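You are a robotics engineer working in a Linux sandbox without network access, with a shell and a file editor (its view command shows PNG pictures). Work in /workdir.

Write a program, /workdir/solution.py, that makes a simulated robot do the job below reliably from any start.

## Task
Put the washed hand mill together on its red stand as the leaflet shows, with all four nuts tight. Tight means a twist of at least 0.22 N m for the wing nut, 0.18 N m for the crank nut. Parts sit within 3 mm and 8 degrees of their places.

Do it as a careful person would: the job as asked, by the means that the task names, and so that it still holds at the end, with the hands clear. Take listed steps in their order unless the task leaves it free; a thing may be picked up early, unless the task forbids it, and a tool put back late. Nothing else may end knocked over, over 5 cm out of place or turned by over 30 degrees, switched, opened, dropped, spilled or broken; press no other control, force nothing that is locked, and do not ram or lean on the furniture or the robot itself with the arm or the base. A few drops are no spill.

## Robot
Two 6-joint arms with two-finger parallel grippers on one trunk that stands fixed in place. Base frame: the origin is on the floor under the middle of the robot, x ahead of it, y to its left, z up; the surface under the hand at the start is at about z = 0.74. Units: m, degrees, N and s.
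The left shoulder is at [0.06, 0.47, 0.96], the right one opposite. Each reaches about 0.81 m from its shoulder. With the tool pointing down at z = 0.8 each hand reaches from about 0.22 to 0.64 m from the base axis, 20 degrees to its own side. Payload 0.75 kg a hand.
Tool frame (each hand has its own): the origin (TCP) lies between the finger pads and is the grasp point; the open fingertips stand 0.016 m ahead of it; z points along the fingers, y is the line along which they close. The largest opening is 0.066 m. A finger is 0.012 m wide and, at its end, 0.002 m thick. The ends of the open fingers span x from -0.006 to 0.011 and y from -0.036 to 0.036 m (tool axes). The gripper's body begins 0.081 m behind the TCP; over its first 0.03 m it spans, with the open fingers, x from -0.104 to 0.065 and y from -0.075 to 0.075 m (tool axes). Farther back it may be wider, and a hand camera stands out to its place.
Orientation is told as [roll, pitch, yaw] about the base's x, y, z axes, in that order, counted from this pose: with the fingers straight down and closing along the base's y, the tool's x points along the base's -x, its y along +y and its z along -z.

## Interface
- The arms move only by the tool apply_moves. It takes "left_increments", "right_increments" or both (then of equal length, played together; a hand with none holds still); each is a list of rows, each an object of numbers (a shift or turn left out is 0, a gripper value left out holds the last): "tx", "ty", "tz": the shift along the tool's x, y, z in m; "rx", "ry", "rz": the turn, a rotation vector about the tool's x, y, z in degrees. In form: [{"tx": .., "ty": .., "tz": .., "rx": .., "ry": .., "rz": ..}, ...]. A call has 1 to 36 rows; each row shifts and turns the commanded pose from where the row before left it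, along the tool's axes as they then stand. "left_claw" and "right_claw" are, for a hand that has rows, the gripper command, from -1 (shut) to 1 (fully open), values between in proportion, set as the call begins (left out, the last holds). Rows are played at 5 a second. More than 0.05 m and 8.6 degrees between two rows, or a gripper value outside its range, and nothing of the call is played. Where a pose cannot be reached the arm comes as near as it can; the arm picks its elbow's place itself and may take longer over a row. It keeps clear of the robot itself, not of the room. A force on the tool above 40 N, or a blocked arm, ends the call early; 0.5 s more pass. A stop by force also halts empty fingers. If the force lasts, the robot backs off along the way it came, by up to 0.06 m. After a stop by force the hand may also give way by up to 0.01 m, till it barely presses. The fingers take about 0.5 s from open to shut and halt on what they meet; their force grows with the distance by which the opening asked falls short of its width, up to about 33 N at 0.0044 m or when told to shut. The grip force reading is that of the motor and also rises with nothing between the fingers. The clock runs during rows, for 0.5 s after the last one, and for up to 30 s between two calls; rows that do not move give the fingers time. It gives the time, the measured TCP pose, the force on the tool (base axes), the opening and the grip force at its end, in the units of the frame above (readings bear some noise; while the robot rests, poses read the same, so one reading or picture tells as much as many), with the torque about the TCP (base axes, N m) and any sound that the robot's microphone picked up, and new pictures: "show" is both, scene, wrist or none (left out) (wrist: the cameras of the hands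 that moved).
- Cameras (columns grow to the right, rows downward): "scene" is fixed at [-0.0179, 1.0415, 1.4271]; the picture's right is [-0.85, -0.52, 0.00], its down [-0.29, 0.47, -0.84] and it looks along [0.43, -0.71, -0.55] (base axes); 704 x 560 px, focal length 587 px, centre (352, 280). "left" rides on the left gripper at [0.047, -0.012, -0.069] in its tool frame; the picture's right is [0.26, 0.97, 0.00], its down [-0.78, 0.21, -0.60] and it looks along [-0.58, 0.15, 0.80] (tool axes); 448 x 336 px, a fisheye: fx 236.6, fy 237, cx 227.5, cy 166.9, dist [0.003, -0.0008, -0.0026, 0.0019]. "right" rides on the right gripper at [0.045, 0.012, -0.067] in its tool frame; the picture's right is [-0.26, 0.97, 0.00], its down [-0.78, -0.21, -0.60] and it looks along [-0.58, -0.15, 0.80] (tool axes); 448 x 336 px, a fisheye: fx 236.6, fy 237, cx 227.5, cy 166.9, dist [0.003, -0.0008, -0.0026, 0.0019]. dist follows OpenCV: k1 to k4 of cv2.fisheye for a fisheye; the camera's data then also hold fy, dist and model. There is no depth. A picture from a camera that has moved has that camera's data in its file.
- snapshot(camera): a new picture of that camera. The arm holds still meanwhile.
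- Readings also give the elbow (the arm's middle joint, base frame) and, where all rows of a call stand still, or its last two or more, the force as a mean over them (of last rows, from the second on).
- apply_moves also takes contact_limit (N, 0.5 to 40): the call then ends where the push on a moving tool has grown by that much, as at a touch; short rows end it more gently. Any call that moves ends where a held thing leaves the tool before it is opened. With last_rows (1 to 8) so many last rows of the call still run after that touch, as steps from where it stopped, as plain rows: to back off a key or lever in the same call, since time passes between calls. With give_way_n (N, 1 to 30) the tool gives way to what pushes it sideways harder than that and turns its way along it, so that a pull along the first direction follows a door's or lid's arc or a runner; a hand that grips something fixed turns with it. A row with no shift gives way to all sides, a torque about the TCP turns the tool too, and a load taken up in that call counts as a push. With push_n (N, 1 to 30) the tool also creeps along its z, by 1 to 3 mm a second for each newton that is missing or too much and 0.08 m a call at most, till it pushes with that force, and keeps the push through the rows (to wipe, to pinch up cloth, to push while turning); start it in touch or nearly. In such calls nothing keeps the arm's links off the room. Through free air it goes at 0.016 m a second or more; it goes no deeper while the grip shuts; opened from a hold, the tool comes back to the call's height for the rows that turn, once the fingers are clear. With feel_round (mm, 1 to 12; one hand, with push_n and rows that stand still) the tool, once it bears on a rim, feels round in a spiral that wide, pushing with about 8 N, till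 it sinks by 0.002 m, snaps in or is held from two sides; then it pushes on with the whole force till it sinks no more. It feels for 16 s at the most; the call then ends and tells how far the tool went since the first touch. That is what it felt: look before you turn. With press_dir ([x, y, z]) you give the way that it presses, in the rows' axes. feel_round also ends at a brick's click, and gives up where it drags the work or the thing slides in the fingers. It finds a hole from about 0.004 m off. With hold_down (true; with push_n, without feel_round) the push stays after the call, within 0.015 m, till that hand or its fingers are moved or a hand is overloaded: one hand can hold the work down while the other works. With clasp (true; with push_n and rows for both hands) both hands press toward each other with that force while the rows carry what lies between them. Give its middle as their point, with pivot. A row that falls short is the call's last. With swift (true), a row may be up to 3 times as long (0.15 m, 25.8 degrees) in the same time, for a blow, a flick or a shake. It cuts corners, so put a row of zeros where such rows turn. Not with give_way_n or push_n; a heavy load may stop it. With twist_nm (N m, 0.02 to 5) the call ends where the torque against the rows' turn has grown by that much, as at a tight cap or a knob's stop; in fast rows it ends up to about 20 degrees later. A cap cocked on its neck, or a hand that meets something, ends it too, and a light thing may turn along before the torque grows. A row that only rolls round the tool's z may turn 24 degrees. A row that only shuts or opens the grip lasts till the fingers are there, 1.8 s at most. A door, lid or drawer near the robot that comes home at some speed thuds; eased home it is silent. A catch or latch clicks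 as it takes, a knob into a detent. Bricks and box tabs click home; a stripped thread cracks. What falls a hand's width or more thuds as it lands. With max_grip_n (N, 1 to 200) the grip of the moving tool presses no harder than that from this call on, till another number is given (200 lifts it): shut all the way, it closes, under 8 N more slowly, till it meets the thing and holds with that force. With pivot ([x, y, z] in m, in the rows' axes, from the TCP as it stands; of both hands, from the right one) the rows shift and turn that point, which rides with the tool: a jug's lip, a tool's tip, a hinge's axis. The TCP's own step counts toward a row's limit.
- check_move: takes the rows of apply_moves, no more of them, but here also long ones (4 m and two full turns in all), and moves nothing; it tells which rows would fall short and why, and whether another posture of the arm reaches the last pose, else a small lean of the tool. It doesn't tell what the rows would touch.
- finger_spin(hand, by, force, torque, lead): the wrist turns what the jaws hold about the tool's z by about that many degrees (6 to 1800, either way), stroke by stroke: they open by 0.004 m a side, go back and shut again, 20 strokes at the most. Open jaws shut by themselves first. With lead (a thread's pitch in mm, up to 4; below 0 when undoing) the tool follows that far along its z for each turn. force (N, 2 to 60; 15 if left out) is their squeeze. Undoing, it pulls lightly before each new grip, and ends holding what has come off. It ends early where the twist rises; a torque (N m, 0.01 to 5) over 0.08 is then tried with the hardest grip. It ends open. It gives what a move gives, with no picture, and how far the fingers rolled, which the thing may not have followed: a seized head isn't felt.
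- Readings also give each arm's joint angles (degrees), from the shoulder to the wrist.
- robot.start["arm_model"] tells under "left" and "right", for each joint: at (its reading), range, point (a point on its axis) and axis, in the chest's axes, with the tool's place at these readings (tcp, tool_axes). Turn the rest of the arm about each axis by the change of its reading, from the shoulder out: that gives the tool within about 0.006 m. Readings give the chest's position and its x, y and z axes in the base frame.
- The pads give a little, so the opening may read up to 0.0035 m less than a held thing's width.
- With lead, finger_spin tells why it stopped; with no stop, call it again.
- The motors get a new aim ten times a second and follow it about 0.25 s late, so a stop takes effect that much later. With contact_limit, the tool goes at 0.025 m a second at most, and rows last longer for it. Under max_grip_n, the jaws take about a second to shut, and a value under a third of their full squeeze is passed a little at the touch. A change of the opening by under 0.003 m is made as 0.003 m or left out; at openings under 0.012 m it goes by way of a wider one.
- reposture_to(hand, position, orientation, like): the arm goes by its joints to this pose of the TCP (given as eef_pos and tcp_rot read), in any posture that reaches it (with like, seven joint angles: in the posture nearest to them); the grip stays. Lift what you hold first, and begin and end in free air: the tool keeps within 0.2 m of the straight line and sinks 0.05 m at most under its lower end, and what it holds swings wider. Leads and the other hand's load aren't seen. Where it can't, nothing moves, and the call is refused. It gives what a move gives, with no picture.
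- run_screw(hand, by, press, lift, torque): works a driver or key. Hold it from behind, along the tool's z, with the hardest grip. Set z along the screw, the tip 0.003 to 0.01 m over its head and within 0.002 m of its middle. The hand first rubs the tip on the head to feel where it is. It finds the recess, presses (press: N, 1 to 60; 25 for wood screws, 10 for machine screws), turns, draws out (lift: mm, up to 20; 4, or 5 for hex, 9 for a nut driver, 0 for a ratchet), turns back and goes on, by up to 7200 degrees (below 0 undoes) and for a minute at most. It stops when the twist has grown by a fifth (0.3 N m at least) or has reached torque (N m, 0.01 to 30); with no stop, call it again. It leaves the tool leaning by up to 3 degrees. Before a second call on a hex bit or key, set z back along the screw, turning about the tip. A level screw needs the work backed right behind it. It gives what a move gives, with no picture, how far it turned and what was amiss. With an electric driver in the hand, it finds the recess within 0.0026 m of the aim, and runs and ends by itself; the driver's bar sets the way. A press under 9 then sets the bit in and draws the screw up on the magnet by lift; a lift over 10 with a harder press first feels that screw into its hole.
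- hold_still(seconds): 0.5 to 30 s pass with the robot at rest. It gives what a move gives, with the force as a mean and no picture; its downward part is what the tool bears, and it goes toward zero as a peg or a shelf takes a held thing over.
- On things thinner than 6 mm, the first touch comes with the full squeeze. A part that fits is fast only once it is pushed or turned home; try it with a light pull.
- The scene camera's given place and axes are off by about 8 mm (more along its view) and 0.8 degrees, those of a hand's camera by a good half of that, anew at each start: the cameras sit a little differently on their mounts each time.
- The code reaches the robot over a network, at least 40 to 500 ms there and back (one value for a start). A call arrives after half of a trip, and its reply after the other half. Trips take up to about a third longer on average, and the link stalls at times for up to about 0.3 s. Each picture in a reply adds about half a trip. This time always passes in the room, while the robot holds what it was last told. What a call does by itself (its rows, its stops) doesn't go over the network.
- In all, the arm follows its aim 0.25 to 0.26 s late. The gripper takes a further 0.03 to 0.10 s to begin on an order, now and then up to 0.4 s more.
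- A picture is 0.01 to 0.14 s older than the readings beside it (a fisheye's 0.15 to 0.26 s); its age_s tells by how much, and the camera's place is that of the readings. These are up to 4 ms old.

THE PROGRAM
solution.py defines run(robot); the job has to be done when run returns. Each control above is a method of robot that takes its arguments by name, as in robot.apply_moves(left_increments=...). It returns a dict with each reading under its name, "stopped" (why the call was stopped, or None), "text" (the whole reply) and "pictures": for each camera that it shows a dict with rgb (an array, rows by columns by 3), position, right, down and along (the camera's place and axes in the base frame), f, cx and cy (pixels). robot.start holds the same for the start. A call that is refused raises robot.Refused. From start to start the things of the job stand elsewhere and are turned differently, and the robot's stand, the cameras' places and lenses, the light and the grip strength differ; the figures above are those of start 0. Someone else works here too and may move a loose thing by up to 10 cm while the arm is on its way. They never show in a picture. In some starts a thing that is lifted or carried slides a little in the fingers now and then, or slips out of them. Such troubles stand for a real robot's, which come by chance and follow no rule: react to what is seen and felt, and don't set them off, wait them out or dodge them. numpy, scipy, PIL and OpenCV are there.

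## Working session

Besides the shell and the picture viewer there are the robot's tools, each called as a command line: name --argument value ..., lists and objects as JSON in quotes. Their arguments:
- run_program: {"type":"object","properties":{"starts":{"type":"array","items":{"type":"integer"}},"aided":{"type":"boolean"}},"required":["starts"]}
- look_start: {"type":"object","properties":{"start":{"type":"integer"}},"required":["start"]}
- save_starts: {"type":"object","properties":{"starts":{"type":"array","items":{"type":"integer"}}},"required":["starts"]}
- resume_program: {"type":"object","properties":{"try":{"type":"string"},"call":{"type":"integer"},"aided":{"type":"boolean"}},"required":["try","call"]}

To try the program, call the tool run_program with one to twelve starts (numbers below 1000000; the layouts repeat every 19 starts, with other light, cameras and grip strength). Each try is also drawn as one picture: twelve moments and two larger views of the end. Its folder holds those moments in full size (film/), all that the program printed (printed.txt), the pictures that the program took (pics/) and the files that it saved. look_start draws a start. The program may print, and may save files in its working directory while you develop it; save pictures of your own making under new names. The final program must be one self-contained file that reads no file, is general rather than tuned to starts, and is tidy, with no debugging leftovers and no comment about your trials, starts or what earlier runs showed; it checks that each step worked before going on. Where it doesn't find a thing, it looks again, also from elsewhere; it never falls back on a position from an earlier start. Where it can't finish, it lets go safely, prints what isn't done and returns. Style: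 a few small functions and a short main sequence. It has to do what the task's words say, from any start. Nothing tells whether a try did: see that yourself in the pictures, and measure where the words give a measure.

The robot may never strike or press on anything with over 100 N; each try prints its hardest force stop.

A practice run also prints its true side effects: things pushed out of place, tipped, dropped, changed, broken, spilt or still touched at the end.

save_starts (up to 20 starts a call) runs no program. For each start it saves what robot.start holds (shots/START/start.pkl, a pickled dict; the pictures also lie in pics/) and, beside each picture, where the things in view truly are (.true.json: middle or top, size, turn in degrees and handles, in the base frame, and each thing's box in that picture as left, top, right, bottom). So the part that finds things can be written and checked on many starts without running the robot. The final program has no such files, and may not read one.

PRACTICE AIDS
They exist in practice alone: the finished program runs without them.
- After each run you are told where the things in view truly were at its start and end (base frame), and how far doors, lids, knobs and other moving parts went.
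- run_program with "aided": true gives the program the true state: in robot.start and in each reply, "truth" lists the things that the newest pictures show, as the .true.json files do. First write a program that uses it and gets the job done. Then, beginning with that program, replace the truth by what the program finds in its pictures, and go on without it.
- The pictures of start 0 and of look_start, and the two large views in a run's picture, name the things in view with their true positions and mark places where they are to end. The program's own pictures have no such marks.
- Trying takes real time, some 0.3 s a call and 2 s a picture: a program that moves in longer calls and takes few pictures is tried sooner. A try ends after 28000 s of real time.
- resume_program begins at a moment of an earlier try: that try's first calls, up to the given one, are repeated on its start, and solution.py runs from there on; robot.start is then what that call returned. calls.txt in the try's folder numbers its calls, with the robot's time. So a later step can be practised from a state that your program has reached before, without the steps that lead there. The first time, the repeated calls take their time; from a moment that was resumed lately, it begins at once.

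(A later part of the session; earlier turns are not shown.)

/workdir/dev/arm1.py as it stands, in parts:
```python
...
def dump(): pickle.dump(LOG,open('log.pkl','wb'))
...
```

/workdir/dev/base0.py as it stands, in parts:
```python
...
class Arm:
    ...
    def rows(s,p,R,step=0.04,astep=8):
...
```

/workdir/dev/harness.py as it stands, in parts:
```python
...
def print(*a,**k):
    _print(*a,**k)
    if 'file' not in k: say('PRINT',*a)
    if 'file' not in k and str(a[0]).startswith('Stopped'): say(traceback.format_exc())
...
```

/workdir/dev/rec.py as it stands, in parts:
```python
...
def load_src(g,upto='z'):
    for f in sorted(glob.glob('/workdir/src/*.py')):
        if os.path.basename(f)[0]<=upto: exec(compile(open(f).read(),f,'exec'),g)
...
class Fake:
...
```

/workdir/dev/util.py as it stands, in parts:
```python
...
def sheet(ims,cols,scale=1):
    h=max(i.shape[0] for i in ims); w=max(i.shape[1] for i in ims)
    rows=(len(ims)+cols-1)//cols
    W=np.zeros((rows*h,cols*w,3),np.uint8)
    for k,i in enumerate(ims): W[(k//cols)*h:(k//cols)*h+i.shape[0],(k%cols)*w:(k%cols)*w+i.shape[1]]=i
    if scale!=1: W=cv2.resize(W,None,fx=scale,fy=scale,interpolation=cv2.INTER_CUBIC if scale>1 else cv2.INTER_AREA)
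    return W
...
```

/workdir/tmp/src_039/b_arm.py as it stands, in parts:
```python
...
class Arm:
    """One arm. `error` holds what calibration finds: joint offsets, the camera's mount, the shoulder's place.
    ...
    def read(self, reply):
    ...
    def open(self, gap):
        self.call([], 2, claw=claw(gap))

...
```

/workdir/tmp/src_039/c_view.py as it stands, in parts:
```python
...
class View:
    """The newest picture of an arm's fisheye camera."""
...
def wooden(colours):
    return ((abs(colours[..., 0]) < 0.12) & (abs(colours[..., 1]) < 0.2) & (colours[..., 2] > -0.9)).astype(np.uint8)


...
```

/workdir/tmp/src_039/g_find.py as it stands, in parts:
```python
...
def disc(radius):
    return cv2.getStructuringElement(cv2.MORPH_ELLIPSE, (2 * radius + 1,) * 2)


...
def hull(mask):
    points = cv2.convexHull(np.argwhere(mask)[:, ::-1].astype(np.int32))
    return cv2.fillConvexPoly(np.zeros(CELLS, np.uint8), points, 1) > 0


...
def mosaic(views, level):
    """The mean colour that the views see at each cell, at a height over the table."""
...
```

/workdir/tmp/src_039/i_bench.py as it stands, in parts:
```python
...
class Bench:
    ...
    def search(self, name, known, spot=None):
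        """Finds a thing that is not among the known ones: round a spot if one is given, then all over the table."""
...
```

View /workdir/tmp/sheet.jpg

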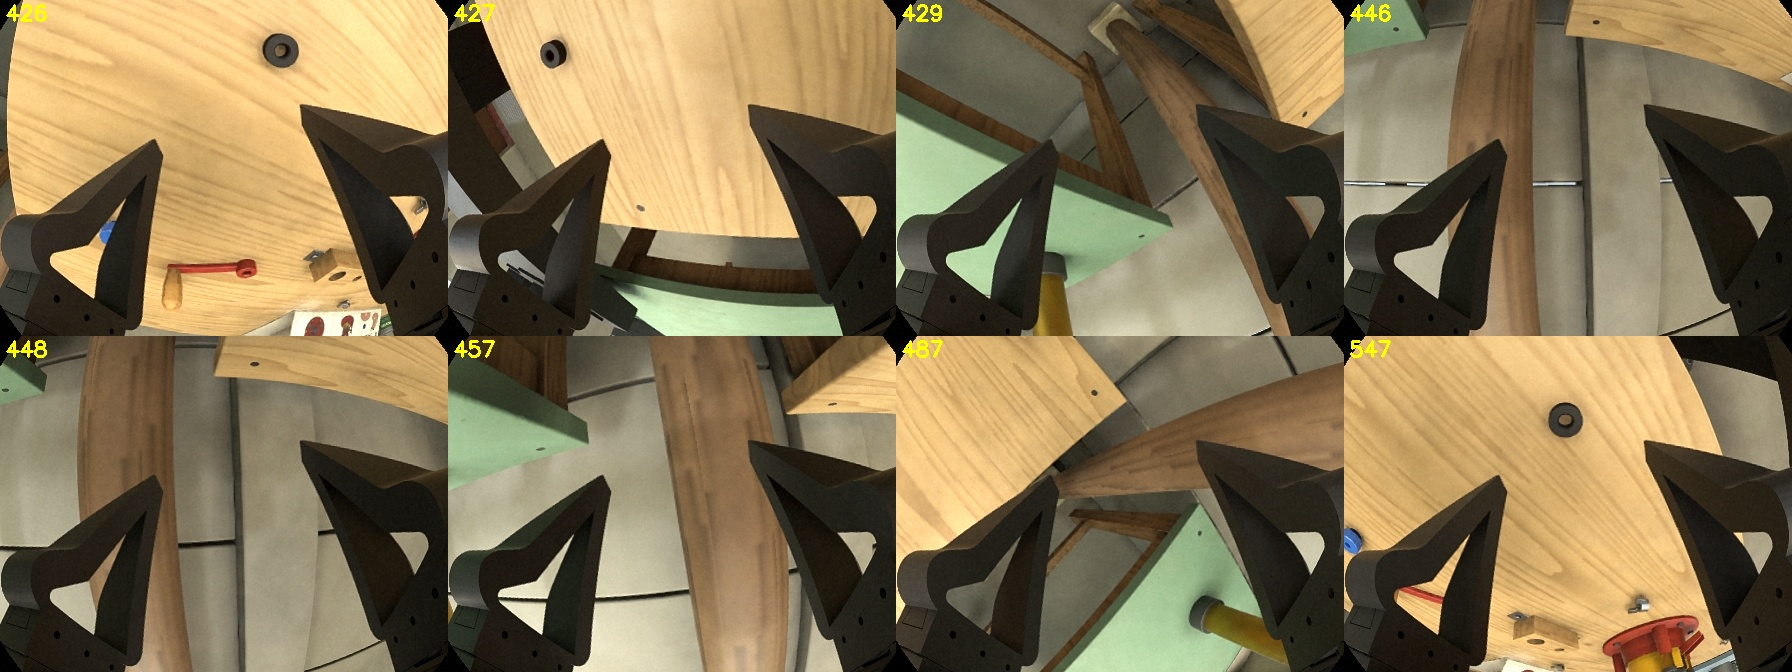

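```bash
cd /workdir && sed -n '108,330p' src/g_find.py
```

```text
def table_top(views):
    """The cells that the table covers."""
    bare = cv2.morphologyEx(wooden(mosaic(views, 0)), cv2.MORPH_OPEN, disc(3))
    _, labels, sizes, _ = cv2.connectedComponentsWithStats(bare)
    return hull(labels == 1 + sizes[1:, cv2.CC_STAT_AREA].argmax())


def colour_share(thing, views, others):
    """How much of what the views show of a thing has its colour."""
    skin, shares = thing.skin[::len(thing.shape.skin) // 300], []
    for view in views:
        shown = skin[view.shows(skin, [*view.fingers, thing, *others])]
        if len(shown):
            shares += list(likeness(view.sample(view.colours, view.project(shown))[:, :3], thing.name))
    return np.mean(shares) if shares else 0.0


def weigh(thing, views, others, heights):
    """Fits a thing that may be some millimetres off, and tells how well the pictures then bear it out.
    It may tilt only where it lies on its side or over something else."""
    adjust(thing, views, spread(4, 4, 2, 0.1, 0.1, 10), others)
    loose = lean(thing.pose) % np.pi > 10 * DEG or heights[cells(thing.skin)].any()
    tilt = min(1.2 * MM / thing.shape.radius ** 2, 4) if loose else 0.02
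    support = adjust(thing, views, spread(2, 2, 2, tilt, tilt, 5), others, 3)
    return support * min(colour_share(thing, views, others) / PLAINNESS.get(thing.name, 0.25), 1)


def best_fit(thing, views, others, motions, leeway, enough=1):
    """Fits a thing from several motions in its own frame, until one is borne out well enough, and keeps the best."""
    best = (-1, thing.pose)
    for pose in thing.pose @ np.array(motions):
        move, support = fit([Thing(thing.name, pose)], views, pose, leeway, others, 4)
        best = max(best, (support, move @ pose), key=itemgetter(0))
        if support > enough:
            break
    support, thing.pose = best
    return support


def best_turn(thing, views, others, degrees, leeway=spread(1, 1, 0.3, 0.1, 0.1, 6)):
    """Turns a thing about its own axis to whichever of these angles the pictures bear out best."""
    return best_fit(thing, views, others, turn(np.radians(degrees)), leeway)


def best_apart(found):
    """Things with their merits, best first, without those that stand in the place of a better one."""
    found = sorted(found, key=lambda entry: -entry[0])
    return [(merit, thing) for k, (merit, thing) in enumerate(found)
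            if all(norm(thing.centre - better.centre) > 14 * MM for _, better in found[:k])]


class Search:
    """Looks for things in a set of views: first by their colour as seen from above, then by their edges."""

    def __init__(self, views, area):
        self.views, self.area, self.mosaics = views, area, {}

    def hints(self, name, rest, free):
        """Likely poses of a thing that lies in this way, with their scores."""
        shape = SHAPES[name]
        level = round(stencil(shape, rest)[1] / (7 * MM))
        if level not in self.mosaics:
            self.mosaics[level] = mosaic(self.views, level * 7 * MM)
        like = likeness(self.mosaics[level], name) * free
        period = PERIODS.get(name, 1) if abs(rest[2, 2]) > 0.99 else 360
        best, yaws = np.zeros(CELLS, np.float32), np.zeros(CELLS)
        for yaw in np.arange(0, period * DEG, min(15 * DEG, 8 * MM / shape.radius)):
            score = cv2.filter2D(like, -1, stencil(shape, turn(yaw) @ rest)[0], borderType=cv2.BORDER_CONSTANT)
            yaws[score > best] = yaw
            best = np.maximum(best, score)
        peaks = map(tuple, np.argwhere((best == cv2.dilate(best, disc(5))) & (best > 0.06)))
        return [(best[c], shift(*(CORNER + np.array(c) * CELL)) @ turn(yaws[c]) @ rest) for c in peaks]

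    def trials(self, name, pose, others, heights):
        """The thing fitted from a hint: as it is, turned where its colour hides its turn, and perched on something."""
        thing = Thing(name, pose)
        views = nearest_views(self.views, thing.centre)
        others = [other for other in others if norm(other.centre - thing.centre) < 0.25]
        if name == 'stand':
            weigh(thing, views, others, heights)
            best_turn(thing, views[:3], others, range(0, 120, 10))
            best_turn(thing, views, others, (0, 120, 240))
        if name == 'auger':
            adjust(thing, views, spread(4, 4, 2, 0.1, 0.1, 10), others)
            best_turn(thing, views, others, (0, 20, 40))
        second = pose @ shift(x=54 * MM) @ turn(np.pi) if name == 'block' else shift(z=8 * MM) @ pose
        for thing in (thing, Thing(name, second)):
            merit = weigh(thing, views, others, heights)
            yield merit * np.mean(thing.skin[:, 2] - TABLE > heights[cells(thing.skin)] - 3 * MM) ** 2, thing

    def find(self, name, count, others, fallen=False):
        """Up to `count` things of one name that are not among the others, with their merits."""
        alike = [other for other in others if likeness(np.array(COLOURS[other.name]), name) > 0.4]
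        heights = height_map(others)
        free = self.area & (heights < 12 * MM) & (cv2.dilate(height_map(alike), disc(2)) == 0)
        rests = resting_poses(SHAPES[name])
        rests = rests[:len(rests) - (name in REVERSIBLE)] if fallen else rests[name == 'wing nut':][:1]
        hints = sorted((hint for rest in rests for hint in self.hints(name, rest, free)), key=lambda hint: -hint[0])
        found = []
        for _, pose in hints[:count + 30]:
            for merit, thing in self.trials(name, pose, others, heights):
                found.append((merit, thing))
                if merit > SURE:
                    break
            found = best_apart(found)
            if sum(merit > SURE for merit, _ in found) >= count and not fallen:
                break
        return [(merit, thing) for merit, thing in found[:count] if merit > LIKELY]


# ---------------------------------------------------------------- finding a thing that has fallen

SIGHT = 0.5


def unlike(thing, name):
    """Which points on a thing differ in colour from the named one. The stand has a steel floor and steel studs."""
    x, y, z = thing.shape.skin.T / MM
    steel = (thing.name == 'stand') & ((z > 62) | (z > 49) & (np.hypot(x, y) < 52))
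    return likeness(np.where(steel[:, None], STEEL, COLOURS[thing.name]), name) < 0.4


def evidence(views, name, others, keep_off):
    """A function that tells how much points look like the named thing, by colour or by edges that nothing
    explains, in those of the views where no known thing hides them or looks alike behind them."""
    def at(points):
        like, depth = np.moveaxis([view.sample(m, view.project(points)) for view, m in zip(views, maps)], -1, 0)
        away = np.array([norm(points - view.eye, axis=-1) for view in views])
        weight = (depth > away) * np.minimum(0.28 / away, 1) ** 2
        return (like * weight).sum(0) / (weight.sum(0) + 0.6)

    leaflet = np.dstack([X, Y, TABLE + keep_off / 2])[(keep_off > 10 * MM) & (keep_off < 0.28)]
    skins, maps = [(leaflet, False), *((other.skin, unlike(other, name)) for other in others)], []
    for view in views:
        depth = SIGHT * view.colours[..., 3]
        for skin, plain in skins:
            shown = view.shows(skin)
            reach = norm(skin - view.eye, axis=1) * plain
            np.minimum.at(depth, tuple(view.project(skin[shown]).astype(int).T[::-1]), reach[shown])
        edges = np.clip(norm(np.dstack(view.gradients), axis=2) / 250 - 0.6, 0, 1)
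        edges = cv2.morphologyEx(edges * (cv2.erode(depth, disc(5)) == SIGHT), cv2.MORPH_CLOSE, disc(5))
        like = 0.7 * likeness(view.colours[..., :3], name) + 0.3 * edges
        maps.append(np.dstack([like, cv2.erode(depth, disc(2))]).astype(np.float32))
    return at


def sighting(views, name, others, keep_off, area):
    """The place, on the table or on the known things, that looks most like the named thing."""
    at, ground = evidence(views, name, others, keep_off), np.dstack([X, Y, TABLE + height_map(others)])[::2, ::2]
    layers = np.array([at(ground + rise * MM * UP) for rise in (4, 12, 20, 28)]) * area[::2, ::2]
    score = cv2.GaussianBlur(layers.max(0) ** 2, (0, 0), min(SHAPES[name].radius / (8 * MM), 4))
    i, j = np.unravel_index(np.argmax((score + 1) * area[::2, ::2]), score.shape)
    return ground[i, j] + (4 + 8 * layers[:, i, j].argmax()) * MM * UP


def likely_poses(shape, at, point):
    """Poses near a point that climb from many orientations to the best evidence, each with whether it may tilt:
    first from the ways in which the shape rests on the table, then from any."""
    random = np.random.default_rng(0)
    skin = random.choice(shape.skin, 80) - shape.centre
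    resting = np.concatenate([turn(np.arange(0, 360, 20) * DEG) @ rest for rest in resting_poses(shape)])
    groups = [(turns, 0, 6) for turns in resting[:, :3, :3].reshape(-1, 18, 3, 3)]
    for turns, loose, count in [*groups, (Rotation.random(150, random_state=0).as_matrix(), 1, 20)]:
        centres, each = np.tile(point, (len(turns), 1)), np.arange(len(turns))
        for size in np.geomspace(1, 0.06, 30):
            steps = size * random.normal(size=(2, 10, len(turns), 3)) * (np.arange(10) > 0)[:, None, None]
            centres = point + np.clip(centres - point + 0.4 * shape.radius * steps[0], -shape.radius, shape.radius)
            spins = Rotation.from_rotvec(0.2 * steps[1].reshape(-1, 3) * (loose, loose, 1))
            turns = spins.as_matrix().reshape(10, -1, 3, 3) @ turns
            points = skin @ turns.swapaxes(2, 3) + centres[:, :, None]
            sunk = TABLE - points[..., 2].min(2, keepdims=True)
            lift = (np.maximum(sunk, 0) if loose else sunk) * UP
            scores = at(points + lift[:, :, None]).mean(2)
            centres, turns = (centres + lift)[scores.argmax(0), each], turns[scores.argmax(0), each]
        scores = scores.max(0)
        for _ in range(count):
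            k = scores.argmax()
            yield motion(np.r_[centres[k], Rotation.from_matrix(turns[k]).as_rotvec()]) @ shift(*-shape.centre), loose
            scores -= norm(centres - centres[k], axis=1) / shape.radius + norm(turns - turns[k], axis=(1, 2)) < 0.5


def tumbled(name, views, point, others, keep_off):
    """The best fit of a thing near a point, however it lies, and its merit."""
    others = [other for other in others if norm(other.centre - point) < other.shape.radius + 0.15]
    found, heights = [], height_map(others)
    for pose, loose in likely_poses(SHAPES[name], evidence(views, name, others, keep_off), point):
        thing, tilt = Thing(name, pose), 8 if loose else 0.01
        adjust(thing, views, spread(3, 3, 3, tilt, tilt, 8), others, 9)
        found.append((weigh(thing, views, others, heights) - 0.03 * loose, thing))
    merit, thing = best_apart(found)[0]
    if name in REVERSIBLE and lean(thing.pose) > 90 * DEG:
        thing.pose = thing.pose @ shift(z=2 * thing.shape.centre[2]) @ turn(np.pi, 0)
    return merit, thing
```

```bash
cd /workdir && cat dev/rec.py | head -50; grep -l table_top tmp/*.py dev/*.py; sed -n 1,82p src/g_find.py; cat dev/harness.py | head -80
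```

```text
# development helpers: loads the modules, logs replies, watchdog
sys_=__import__("sys"); sys_.path.insert(0,"/workdir/dev")
import glob,pickle,signal,time,sys,os
def load_src(g,upto='z'):
    for f in sorted(glob.glob('/workdir/src/*.py')):
        if os.path.basename(f)[0]<=upto: exec(compile(open(f).read(),f,'exec'),g)
def watchdog(sec):
    def _dog(*a): signal.alarm(200); raise RuntimeError('watchdog')
    signal.signal(signal.SIGALRM,_dog); signal.alarm(sec)
class Rec:
    def __init__(s,robot,name='log.pkl'):
        s.robot=robot; s.start=robot.start; s.Refused=robot.Refused; s.f=open(name,'wb'); s.n=0; s.note(('start',{},robot.start)); s.truth=robot.start.get('truth')
    def note(s,x):
        if s.f.tell()>35e6: s.part=s.__dict__.get('part',0)+1; s.f=open('log.pkl%02d'%s.part,'wb')
        pickle.dump(x,s.f); s.f.flush()
    def __getattr__(s,n):
        def f(**k):
            if s.n>=s.__dict__.get('most',9999): raise RuntimeError('too many calls')
            r=getattr(s.robot,n)(**k); s.n+=1; s.note((n,k,dict(r))); s.last=r
            return r
        return f
def readlog(path):
    out=[]
    for name in sorted(glob.glob(path+'*')):
        f=open(name,'rb')
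        try:
            while True: out.append(pickle.load(f))
        except EOFError: pass
    return out
class Fake:
    def __init__(s,start): s.start=start; s.Refused=ValueError
def rowvec(w): return np.array([w.get(a,0) for a in('tx','ty','tz')]+[w.get(a,0)*DEG for a in('rx','ry','rz')])
def survey_of(path):
    L=readlog(path); rb=Fake(L[0][2]); arms={s:Arm(rb,s) for s in('left','right')}; views=[]
    for k,e in enumerate(L):
        if e[0]=='view': a=arms[e[1]]; a.read(L[k-1][2]); v=View(a); v.truth=L[k-1][2].get('truth'); views.append(v)
    return arms,views
def rundir(n): return glob.glob(f'/workdir/runs/00[89]_start{n}')[0]
def cal_of(n):
    arms,views=survey_of(rundir(n)+'/log.pkl'); E=pickle.load(open(rundir(n)+'/err.pkl','rb'))
    for s,a in arms.items(): a.error=E[s]; a.wood=wood_colour([v for v in views if v.arm is a])
    for v in views: v.pose=v.arm.camera(v.q,v.arm.error)
    return arms,views
from util import sheet,save,plots
NAMES={'flanged bush':'bush','mill shaft':'shaft','meal sweeper':'sweeper','round grinding plate':'round plate','feed auger':'auger','guard ring':'guard','three-eared grinding plate':'eared plate','brass spacer':'spacer','rubber buffer':'buffer','mill hopper':'hopper','mill crank':'crank','wing nut':'wing nut'}
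def truth_of(views):
    T={}
    for v in views:
        for t in v.truth or []:
            n=NAMES.get(t['name'],t['name'])
tmp/all.py
tmp/e2.py
tmp/solution_036.py
tmp/solution_039.py


# ---------------------------------------------------------------- finding things

SURE, LIKELY = 0.58, 0.4
REVERSIBLE = ('spacer', 'buffer', 'auger', 'guard')
PLAINNESS = {'block': 0.01, 'shaft': 0.01, 'stand': 0.1}
CELL, CORNER, CELLS = 2 * MM, np.array([0.1, -0.85]), (420, 950)
X, Y = np.indices(CELLS) * CELL + CORNER[:, None, None]


def cells(points):
    """The map cells that points lie over."""
    return tuple(np.clip(((points[..., i] - CORNER[i]) / CELL + 0.5).astype(int), 0, CELLS[i] - 1) for i in (0, 1))


def disc(radius):
    return cv2.getStructuringElement(cv2.MORPH_ELLIPSE, (2 * radius + 1,) * 2)


def height_map(things):
    heights = np.zeros(CELLS, np.float32)
    for thing in things:
        skin = thing.skin
        np.maximum.at(heights, cells(skin), (skin[:, 2] - TABLE).astype(np.float32))
    return heights


def hull(mask):
    points = cv2.convexHull(np.argwhere(mask)[:, ::-1].astype(np.int32))
    return cv2.fillConvexPoly(np.zeros(CELLS, np.uint8), points, 1) > 0


def clearance(free):
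    """Each cell's distance from the nearest one that is not free."""
    return cv2.distanceTransform(free.astype(np.uint8), cv2.DIST_L2, 5) * CELL


def mosaic(views, level):
    """The mean colour that the views see at each cell, at a height over the table."""
    total = np.zeros(CELLS + (4,), np.float32)
    for view in views:
        window = tuple(slice(max(c - 170, 0), min(c + 170, n)) for c, n in zip(cells(view.eye), CELLS))
        points = np.dstack([X[window], Y[window], np.full(X[window].shape, TABLE + level)])
        colour = view.sample(view.colours, view.project(points))
        weight = (colour[..., 3] > 0.99) * (view.eye[2] - TABLE) ** 3 / norm(points - view.eye, axis=2) ** 5
        total[window] += colour * weight[..., None]
    return np.where(total[..., 3:] > 0.01, total[..., :3] / (total[..., 3:] + 1e-9), np.float32(9))


def likeness(colours, name):
    """From 0 for the table's colour or any other to 1 for that of the named thing."""
    scale = np.array([0.06, 0.08, 0.45], np.float32)
    colours, own = colours / scale, np.array(COLOURS[name], np.float32) / scale
    share = np.clip(colours @ own / (own @ own), 0, 1.5)
    stray = norm(colours - share[..., None] * own, axis=-1) / (1 + 0.1 * norm(own))
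    return np.minimum(share, 1) * np.exp(-0.5 * stray ** 2)


def resting_poses(shape):
    """The ways in which a shape can lie on the table, rolled about its x axis; upright comes first."""
    poses = turn(np.arange(0, 360, 2) * DEG, 0) @ shift(*-shape.centre)
    depth = -(poses[:, 2, :3] @ shape.skin[::3].T).min(1) - poses[:, 2, 3]
    stable = [k for k in range(91) if depth[k] <= np.roll(depth, 8 - k)[:17].min()]
    return [shift(z=TABLE + depth[k]) @ poses[k] for k in [0, *(k for k in stable if k > 10)]]


def stencil(shape, pose):
    """Weights for the cells round a thing, positive on its lower faces and negative beside it, and their height."""
    reach = int(shape.radius / CELL) + 6
    top, skin = np.zeros((2 * reach + 1,) * 2, np.float32), carry(pose, shape.skin)
    np.maximum.at(top, tuple(np.round(skin[:, :2].T / CELL).astype(int) + reach), skin[:, 2] - TABLE + 1e-5)
    level = 0.75 * np.percentile(top[top > 0], 10)
    own, body = (top > 0) & (top < level + 24 * MM), (top > 0).astype(np.uint8)
    beside = cv2.dilate(body, disc(4)) > cv2.dilate(body, disc(1))
    return (own / own.sum() - 1.1 * beside / beside.sum()).astype(np.float32), level


def nearest_views(views, point, count=6):
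    views = [view for view in views if view.shows(point[None], view.fingers)[0]]
    return sorted(views, key=lambda view: norm(view.eye - point))[:count]

exec(open('/workdir/dev/rec.py').read()); load_src(globals())
np.set_printoptions(precision=2,suppress=True,linewidth=200,formatter={'float':lambda x:'%.1f'%x})
import re,traceback,inspect,shutil,resource
START=int(re.search(r'start(\d+)',os.getcwd()).group(1)) if 'start' in os.getcwd() else 0
ROBOT=None; SHOTS=[]; BENCH=None
def six(v): return np.r_[v[:3]/MM,v[3:]/DEG]
LOG=open('say.txt','w'); shutil.copytree('/workdir/src','src',dirs_exist_ok=True)
def say(*a): print(f'[{ROBOT.n if ROBOT else 0}]',*['%.3g'%x if isinstance(x,float) else x for x in a],flush=True,file=LOG)
exec(open('/workdir/dev/trace.py').read())
def checkpoint(b,tag):
    st=dict(tag=tag,things=[(t.name,t.pose) for t in b.things],mill=[b.things.index(t) for t in b.mill],keep_off=b.keep_off,ground=b.ground,table=b.table,
      arms=[dict(error=a.error,doubt=a.doubt,order=a.order,mount=a.mount,wood=a.wood) for a in b.arms])
    pickle.dump(st,open(f'ck_{ROBOT.n}.pkl','wb'))
def restore(robot,ck):
    st=pickle.load(open(ck,'rb')); robot.n=int(re.search(r'ck_(\d+)',ck).group(1)); s0=pickle.load(open('/workdir/shots/0/start.pkl','rb'))
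    robot.start={**robot.start,'pictures':s0['pictures']}; b=Bench(robot); b.things=[Thing(*t) for t in st['things']]; b.mill=[b.things[i] for i in st['mill']]; b.keep_off=st['keep_off']; b.ground=st['ground']; b.table=st.get('table',b.ground)
    for a,d in zip(b.arms,st['arms']): a.__dict__.update(d)
    return b
def flush_shots():
    if SHOTS: cv2.imwrite(f'shots_{SHOTS[0][0]:04d}.jpg',sheet([s for _,s in SHOTS],6)[...,::-1]); SHOTS.clear()
def shot(im,text):
    SHOTS.append((ROBOT.n if ROBOT else 0,label(im,f'{ROBOT.n if ROBOT else 0} {text}')))
    if len(SHOTS)>=24: flush_shots()
def true_of(arm,thing):
    T=[t for t in arm.reply.get('truth') or [] if NAMES.get(t['name'],t['name'])==thing.name or thing.name in t['name'] and thing.name not in NAMES.values()]
    if not T: return ''
    S=thing.skin; c=(S.min(0)+S.max(0))/2; t=min(T,key=lambda t:norm(c-t['centre']))
    return 'true-est %s tilt %s z %.0f'%((t['centre']-c)/MM,t.get('tilt'),(t['centre'][2]-TABLE)/MM)
_fit=fit; VERBOSE=[True]
def fit(things,views,frame,leeway,others=(),reach=6):
    move,s=_fit(things,views,frame,leeway,others,reach); f=sys._getframe(1); who=[]
    while f and len(who)<6: who.append(f.f_code.co_name); f=f.f_back
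    if VERBOSE[0] and not {'best_fit','find','tumbled'}&set(who) and who[0]!='see_load' and not(who[1]=='weigh' and reach==6):
        tag=who[2] if who[1]=='weigh' else who[1] if who[0]=='adjust' else who[0]
        say('   fit',tag,things[-1].name,len(views),'sup %.2f'%s,six(between(frame,move@frame)))
        T=[Thing(t.name,move@t.pose) for t in things]
        if tag!='see_mill':
            for v in views[:2]: shot(draw(v,T,240,others,rad=min(max(T[0].shape.radius*1.3,0.022),0.09),dot=11),f'{tag} {s:.2f}')
    if who[0] in('see_load','best_fit'): LAST.append(s)
    return move,s
LAST=[]
def _pre(b,arm,*a): LAST.clear(); arm.before=arm.hold; arm.g0=arm.grasp
def _post(v,b,arm,*a):
    P=inv(arm.grip.pinch); say('   load',arm.load.name,'sup %.2f/%.2f%s'%(LAST[0],max(LAST),'' if arm.g0 is arm.grasp else ' SLID'),six(between(inv(P),inv(arm.hold)@arm.before@inv(P))),'gap %.1f'%(arm.gap/MM),true_of(arm,arm.load))
    shot(draw(v,[arm.load],240,b.near(arm.load),rad=min(max(arm.load.shape.radius*1.3,0.028),0.09),dot=11),f'load {max(LAST):.2f}')
wrap_fn(Bench,'see_load',_pre,_post)
_peek=Bench.peek
def peek(b,*a): b.seen=_peek(b,*a); return b.seen
Bench.peek=peek
def _seated(r,b,s,t):
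    if not LAST: return
    say('seated' if r<3.5*MM else 'HEIGHT','%.1f'%(r/MM),t.name,np.array(s.offset(b.mill,t))/MM,'sup %.2f'%max(LAST),true_of(b.seen[-1].arm,t) if b.seen else 'no views')
    for v in b.seen: shot(draw(v,[t],240,b.near(t),rad=min(max(t.shape.radius*1.3,0.028),0.09),dot=11),f'height {r/MM:.1f}')
wrap_fn(None,'height_over_seat',lambda *a:LAST.clear(),_seated)
wrap_fn(None,'best_turn',lambda *a:LAST.clear(),lambda r,t,v,o,*a:sys._getframe(2).f_code.co_name in('meet_nut','point_crank') and v and (say('   turn',t.name,'sup %.2f'%max(LAST),'yaw %.0f'%(heading(t.pose)/DEG)),shot(draw(v[0],[t],240,o,dot=11),'turn %.2f'%max(LAST))))
_glide=Arm.glide
def glide(self,pose,*a,**k):
    h=self.tool(); _glide(self,pose,*a,**k); T=self.tool(); tip=lambda P:carry(P,TIP*UP)
    if VERBOSE[0]: say('   glide',sys._getframe(1).f_code.co_name,(tip(pose)-tip(h))/MM,'miss',(tip(T)-tip(pose))/MM,'%.1fdeg'%(norm(between(T,pose)[3:])/DEG),'F',np.array(self.reply[self.side+'_force']))
Arm.glide=glide
wrap_fn(None,'look_down',lambda *a:say('peck'))
wrap_fn(None,'install',lambda b,s:checkpoint(b,s.name))
wrap_fn(None,'point_crank',lambda b,s:(checkpoint(b,'point'),say('== point')),lambda r,b,s:say('crank heading %.1f'%(wrap(heading(named(b.mill,'crank').pose)-heading(b.mill[0].pose))/DEG)))
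wrap_fn(None,'tighten',lambda b,s,n:checkpoint(b,'tighten'))
wrap_fn(None,'calibrate',None,lambda r,*a:say('cal %.2f'%r))
wrap_fn(Bench,'explore',None,lambda r,b:(say('found',len(b.things),'of 21'),[say('   thing',t.name,where(t)) for t in b.things]))
wrap_fn(Bench,'search',lambda b,n,k,spot=None:say('search',n,spot),lambda t,*a:say('found',t.name,where(t)))
wrap_fn(Bench,'recover',lambda b:say('recover',[a.load and a.load.name for a in b.arms]))
wrap_fn(Arm,'shut',None,lambda r,a,g:say('   shut %.1f of %.1f'%(a.gap/MM,g.width/MM),r))
wrap_fn(Arm,'twist',None,lambda r,a:say('twist %.2f'%r,'j5 %.0f'%(a.q[5]/DEG),np.array(a.reply[a.side+'_force'])))
wrap_fn(None,'meet_nut',None,lambda r,b,a,s,n,*x:say('nut %.1f'%((n.pose[2,3]-b.mill[0].pose[2,3])/MM),'j5 %.0f'%(a.q[5]/DEG),'gap %.1f'%(a.gap/MM)))
wrap_fn(Arm,'roll',None,lambda v,a,angle,*x,**k:[say('   truth',t['name'],np.array(t['centre'])/MM,t.get('yaw'),t.get('tilt')) for t in a.reply.get('truth') or [] if ('crank' in t['name'] or 'nut' in t['name']) and t['centre'][2]>0.83] if 'show' in k else say('   roll %.0f'%(angle/DEG),'j5 %.0f'%(a.q[5]/DEG),'gap %.1f'%(a.gap/MM),'F',np.array(a.reply[a.side+'_force']),'M %.2f'%a.reply[a.side+'_moment'][2]))
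_print=print
def print(*a,**k):
    _print(*a,**k)
    if 'file' not in k: say('PRINT',*a)
    if 'file' not in k and str(a[0]).startswith('Stopped'): say(traceback.format_exc())
def guarded(f,dog=6500,calls=1500):
    def run(robot):
        global ROBOT; watchdog(dog); ROBOT=Rec(robot); ROBOT.most=calls; t0=time.time()
```

```bash
cd /workdir && cat > tmp/t1.py <<'E'
import glob,pickle,numpy as np,cv2,re
seen={}
for d in sorted(glob.glob('/workdir/runs/03[0578]_start*')):
    n=int(d.split('start')[1]); c=sorted(glob.glob(d+'/ck_*.pkl'),key=lambda f:int(re.search(r'ck_(\d+)',f).group(1)))
    if c: seen.setdefault(n%19,[]).append((n,c[0]))
ims=[]
for l in sorted(seen):
  for n,f in seen[l][-2:]:
    st=pickle.load(open(f,'rb')); im=np.zeros((420,950,3),np.uint8); im[st['table']]=(60,120,160); im[st['ground']]=(90,190,90); im[st['keep_off']>0]//=2
    im=cv2.resize(im,None,fx=1/3,fy=1/3); cv2.putText(im,f'L{l} {n}',(3,14),0,0.5,(255,255,255),1); im[:,0]=255; im[0]=255; ims.append(im)
while len(ims)%5: ims.append(ims[0]*0)
cv2.imwrite('/workdir/tmp/sheet.jpg',np.vstack([np.hstack(ims[i:i+5]) for i in range(0,len(ims),5)]))
E
python3 tmp/t1.py; grep -n -A6 "def wooden" src/*.py; sed -n 80,100p dev/harness.py
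```

```text
src/c_view.py:83:def wooden(colours):
src/c_view.py-84-    return ((abs(colours[..., 0]) < 0.12) & (abs(colours[..., 1]) < 0.2) & (colours[..., 2] > -0.9)).astype(np.uint8)
src/c_view.py-85-
src/c_view.py-86-
src/c_view.py-87-def grain_map(view):
src/c_view.py-88-    """The table's grain as seen from above in 1 mm cells: the map, where it is valid, and its first cell."""
src/c_view.py-89-    bare = cv2.erode(wooden(chroma(view.rgb) - view.arm.wood), np.ones((5, 5), np.uint8)).astype(np.float32)
        global ROBOT; watchdog(dog); ROBOT=Rec(robot); ROBOT.most=calls; t0=time.time()
        try: f(ROBOT)
        except Exception: say(traceback.format_exc()); print('FAILED',traceback.format_exc().splitlines()[-1])
        finally: flush_shots(); say('end rss',resource.getrusage(resource.RUSAGE_SELF).ru_maxrss//1024,'wall %.0f cpu %.0f'%(time.time()-t0,time.process_time()))
    return run
def restore_state(robot):
    st=pickle.load(open(f'/workdir/tmp/state_{START}.pkl','rb')); pickle.dump(st,open(f'ck_{st["n"]}.pkl','wb')); b=restore(robot,f'ck_{st["n"]}.pkl')
    for a,l in zip(b.arms,st['loads']):
        if l: a.load=b.things[l[0]]; a.grip=all_grips(a.load.name)[l[1]]
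    return b,st['frames']
```

View /workdir/tmp/sheet.jpg

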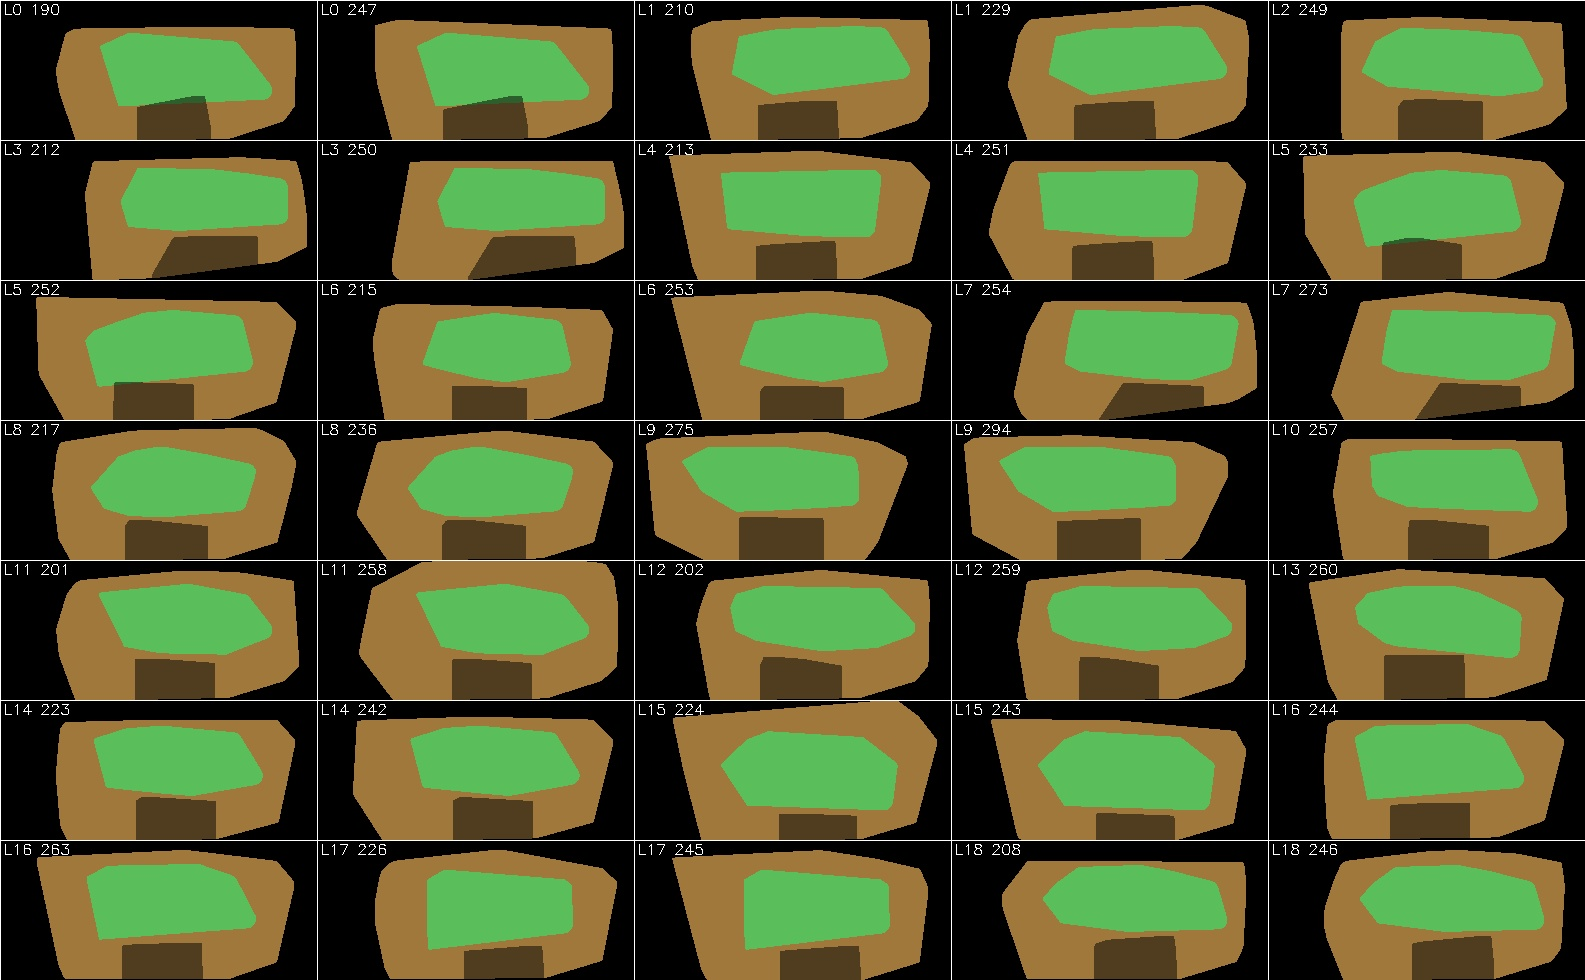

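```bash
cd /workdir && cat > tmp/t2.py <<'E'
exec(open('/workdir/dev/rec.py').read()); load_src(globals())
import re
def views_of(d):
    c=sorted(glob.glob(d+'/ck_*.pkl'),key=lambda f:int(re.search(r'ck_(\d+)',f).group(1)))[0]; n=int(re.search(r'ck_(\d+)',c).group(1)); st=pickle.load(open(c,'rb'))
    f=open(d+'/log.pkl','rb'); L=[]
    try:
        for _ in range(min(n,48)+1): L.append(pickle.load(f))
    except EOFError: pass
    rb=Fake(L[0][2]); arms={s:Arm(rb,s) for s in('right','left')}; V=[]
    for a,dd in zip(arms.values(),st['arms']): a.__dict__.update(dd)
    for name,k,r in L[1:]:
        if k.get('show') and len(V)<36:
            a=arms['left' if 'left_increments' in k else 'right']; a.read(r); V.append(View(a))
    return V,st
if __name__=='__main__':
  out={}
  for d in sorted(glob.glob('/workdir/runs/03[578]_start*')):
    if not os.path.exists(d+'/log.pkl'): continue
    V,st=views_of(d); out[int(d.split('start')[1])]=(mosaic(V,0).astype(np.float16),st['ground'],st['keep_off']>0)
  pickle.dump(out,open('/tmp/mosaics.pkl','wb')); print(len(out))
E
time python3 tmp/t2.py; cat > tmp/t3.py <<'E'
exec(open('/workdir/dev/rec.py').read()); load_src(globals())
M=pickle.load(open('/tmp/mosaics.pkl','rb')); rows=[]
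for n in (258,224,254,273,253,245):
    m=M[n][0].astype(np.float32); ims=[np.clip(128+m[...,i]*s,0,255).astype(np.uint8) for i,s in enumerate((1000,600,140))]+[wooden(m)*255]
    rows.append(np.hstack([cv2.resize(i,None,fx=.42,fy=.42,interpolation=cv2.INTER_AREA) for i in ims]))
cv2.imwrite('/workdir/tmp/sheet.jpg',np.vstack(rows))
E
python3 tmp/t3.py
```

```text
36
real	0m22.101s
user	0m22.337s
sys	0m0.812s
```

View /workdir/tmp/sheet.jpg

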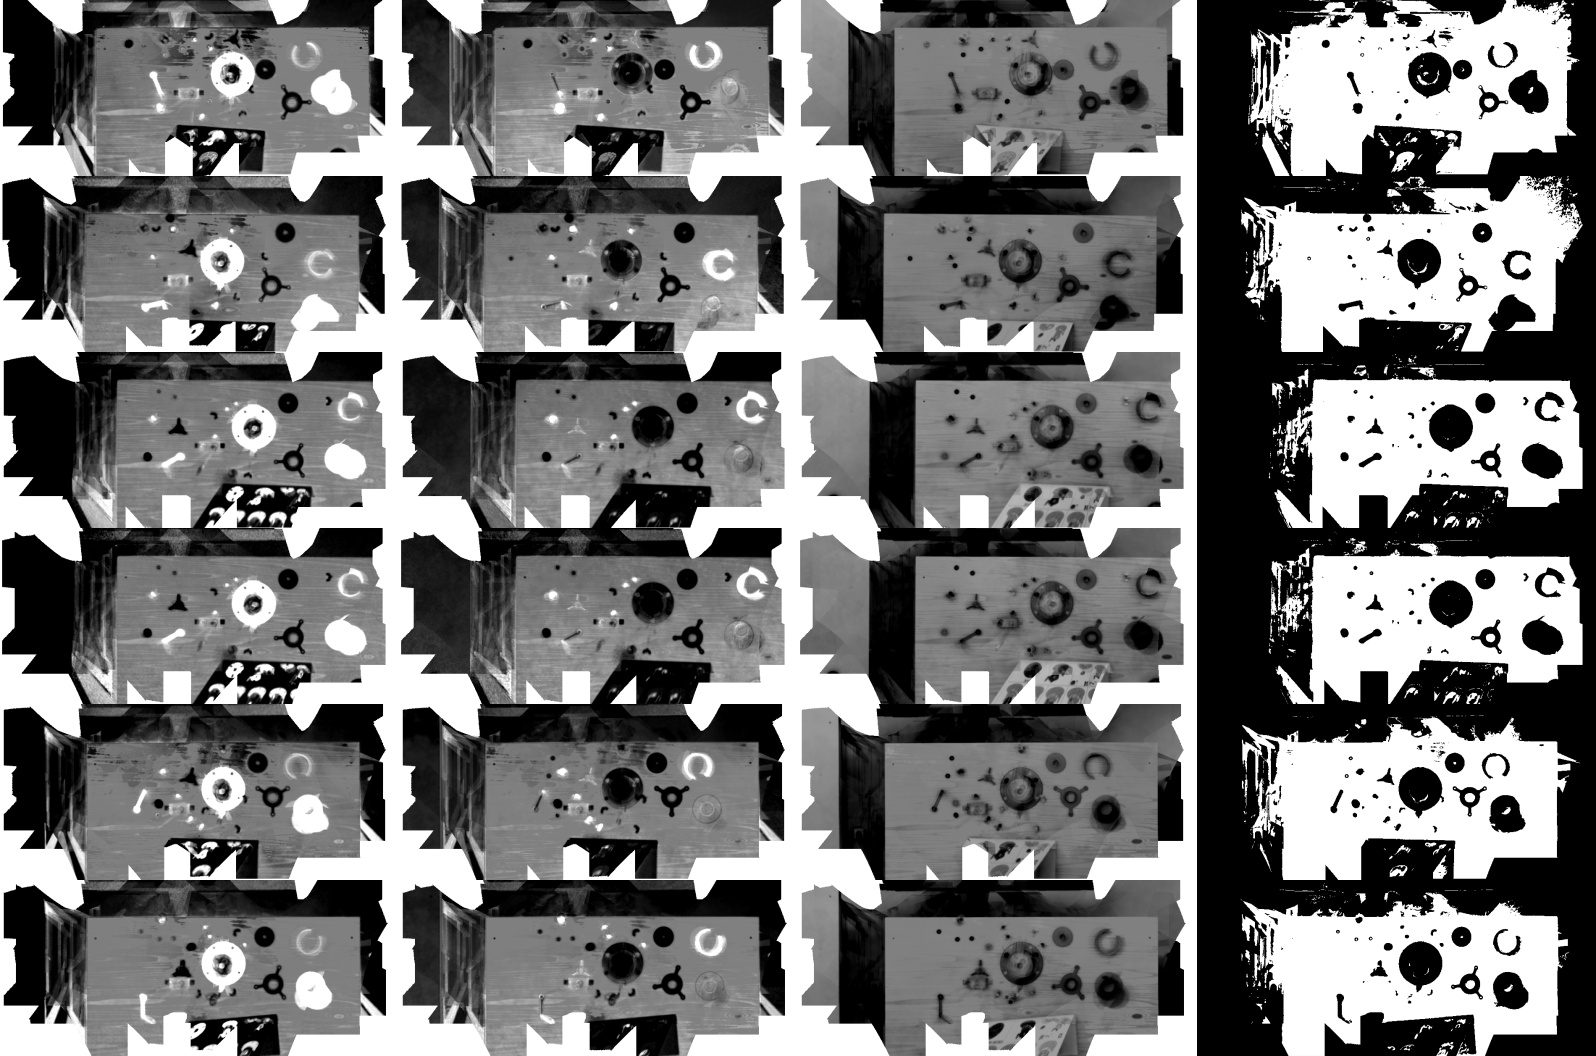

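```bash
cd /workdir && cat > tmp/t3.py <<'E'
exec(open('/workdir/dev/rec.py').read()); load_src(globals())
M=pickle.load(open('/tmp/mosaics.pkl','rb')); ims=[]
def top(m):
    bare = cv2.morphologyEx(wooden(m * (2.5, 2.2, 1.6)), cv2.MORPH_OPEN, disc(6))
    _, labels, sizes, _ = cv2.connectedComponentsWithStats(bare)
    return hull((sizes[labels, cv2.CC_STAT_AREA] > 5000)&(bare>0)),bare
for n in sorted(M,key=lambda n:n%19):
    m=M[n][0].astype(np.float32); T,b=top(m); im=cv2.cvtColor(np.clip(128+m[...,2]*140,0,255).astype(np.uint8),cv2.COLOR_GRAY2BGR); im[b>0,0]=0
    T=hull(T|M[n][1]); im[(cv2.dilate(T.astype(np.uint8),disc(3))>0)&~T]=(0,0,255)
    im=cv2.resize(im,None,fx=.35,fy=.35,interpolation=cv2.INTER_AREA); cv2.putText(im,f'L{n%19} {n}',(3,14),0,0.5,(0,160,0),2); ims.append(im)
while len(ims)%5: ims.append(ims[0]*0)
cv2.imwrite('/workdir/tmp/sheet.jpg',np.vstack([np.hstack(ims[i:i+5]) for i in range(0,len(ims),5)]))
E
python3 tmp/t3.py
```

```text
(no output)
```

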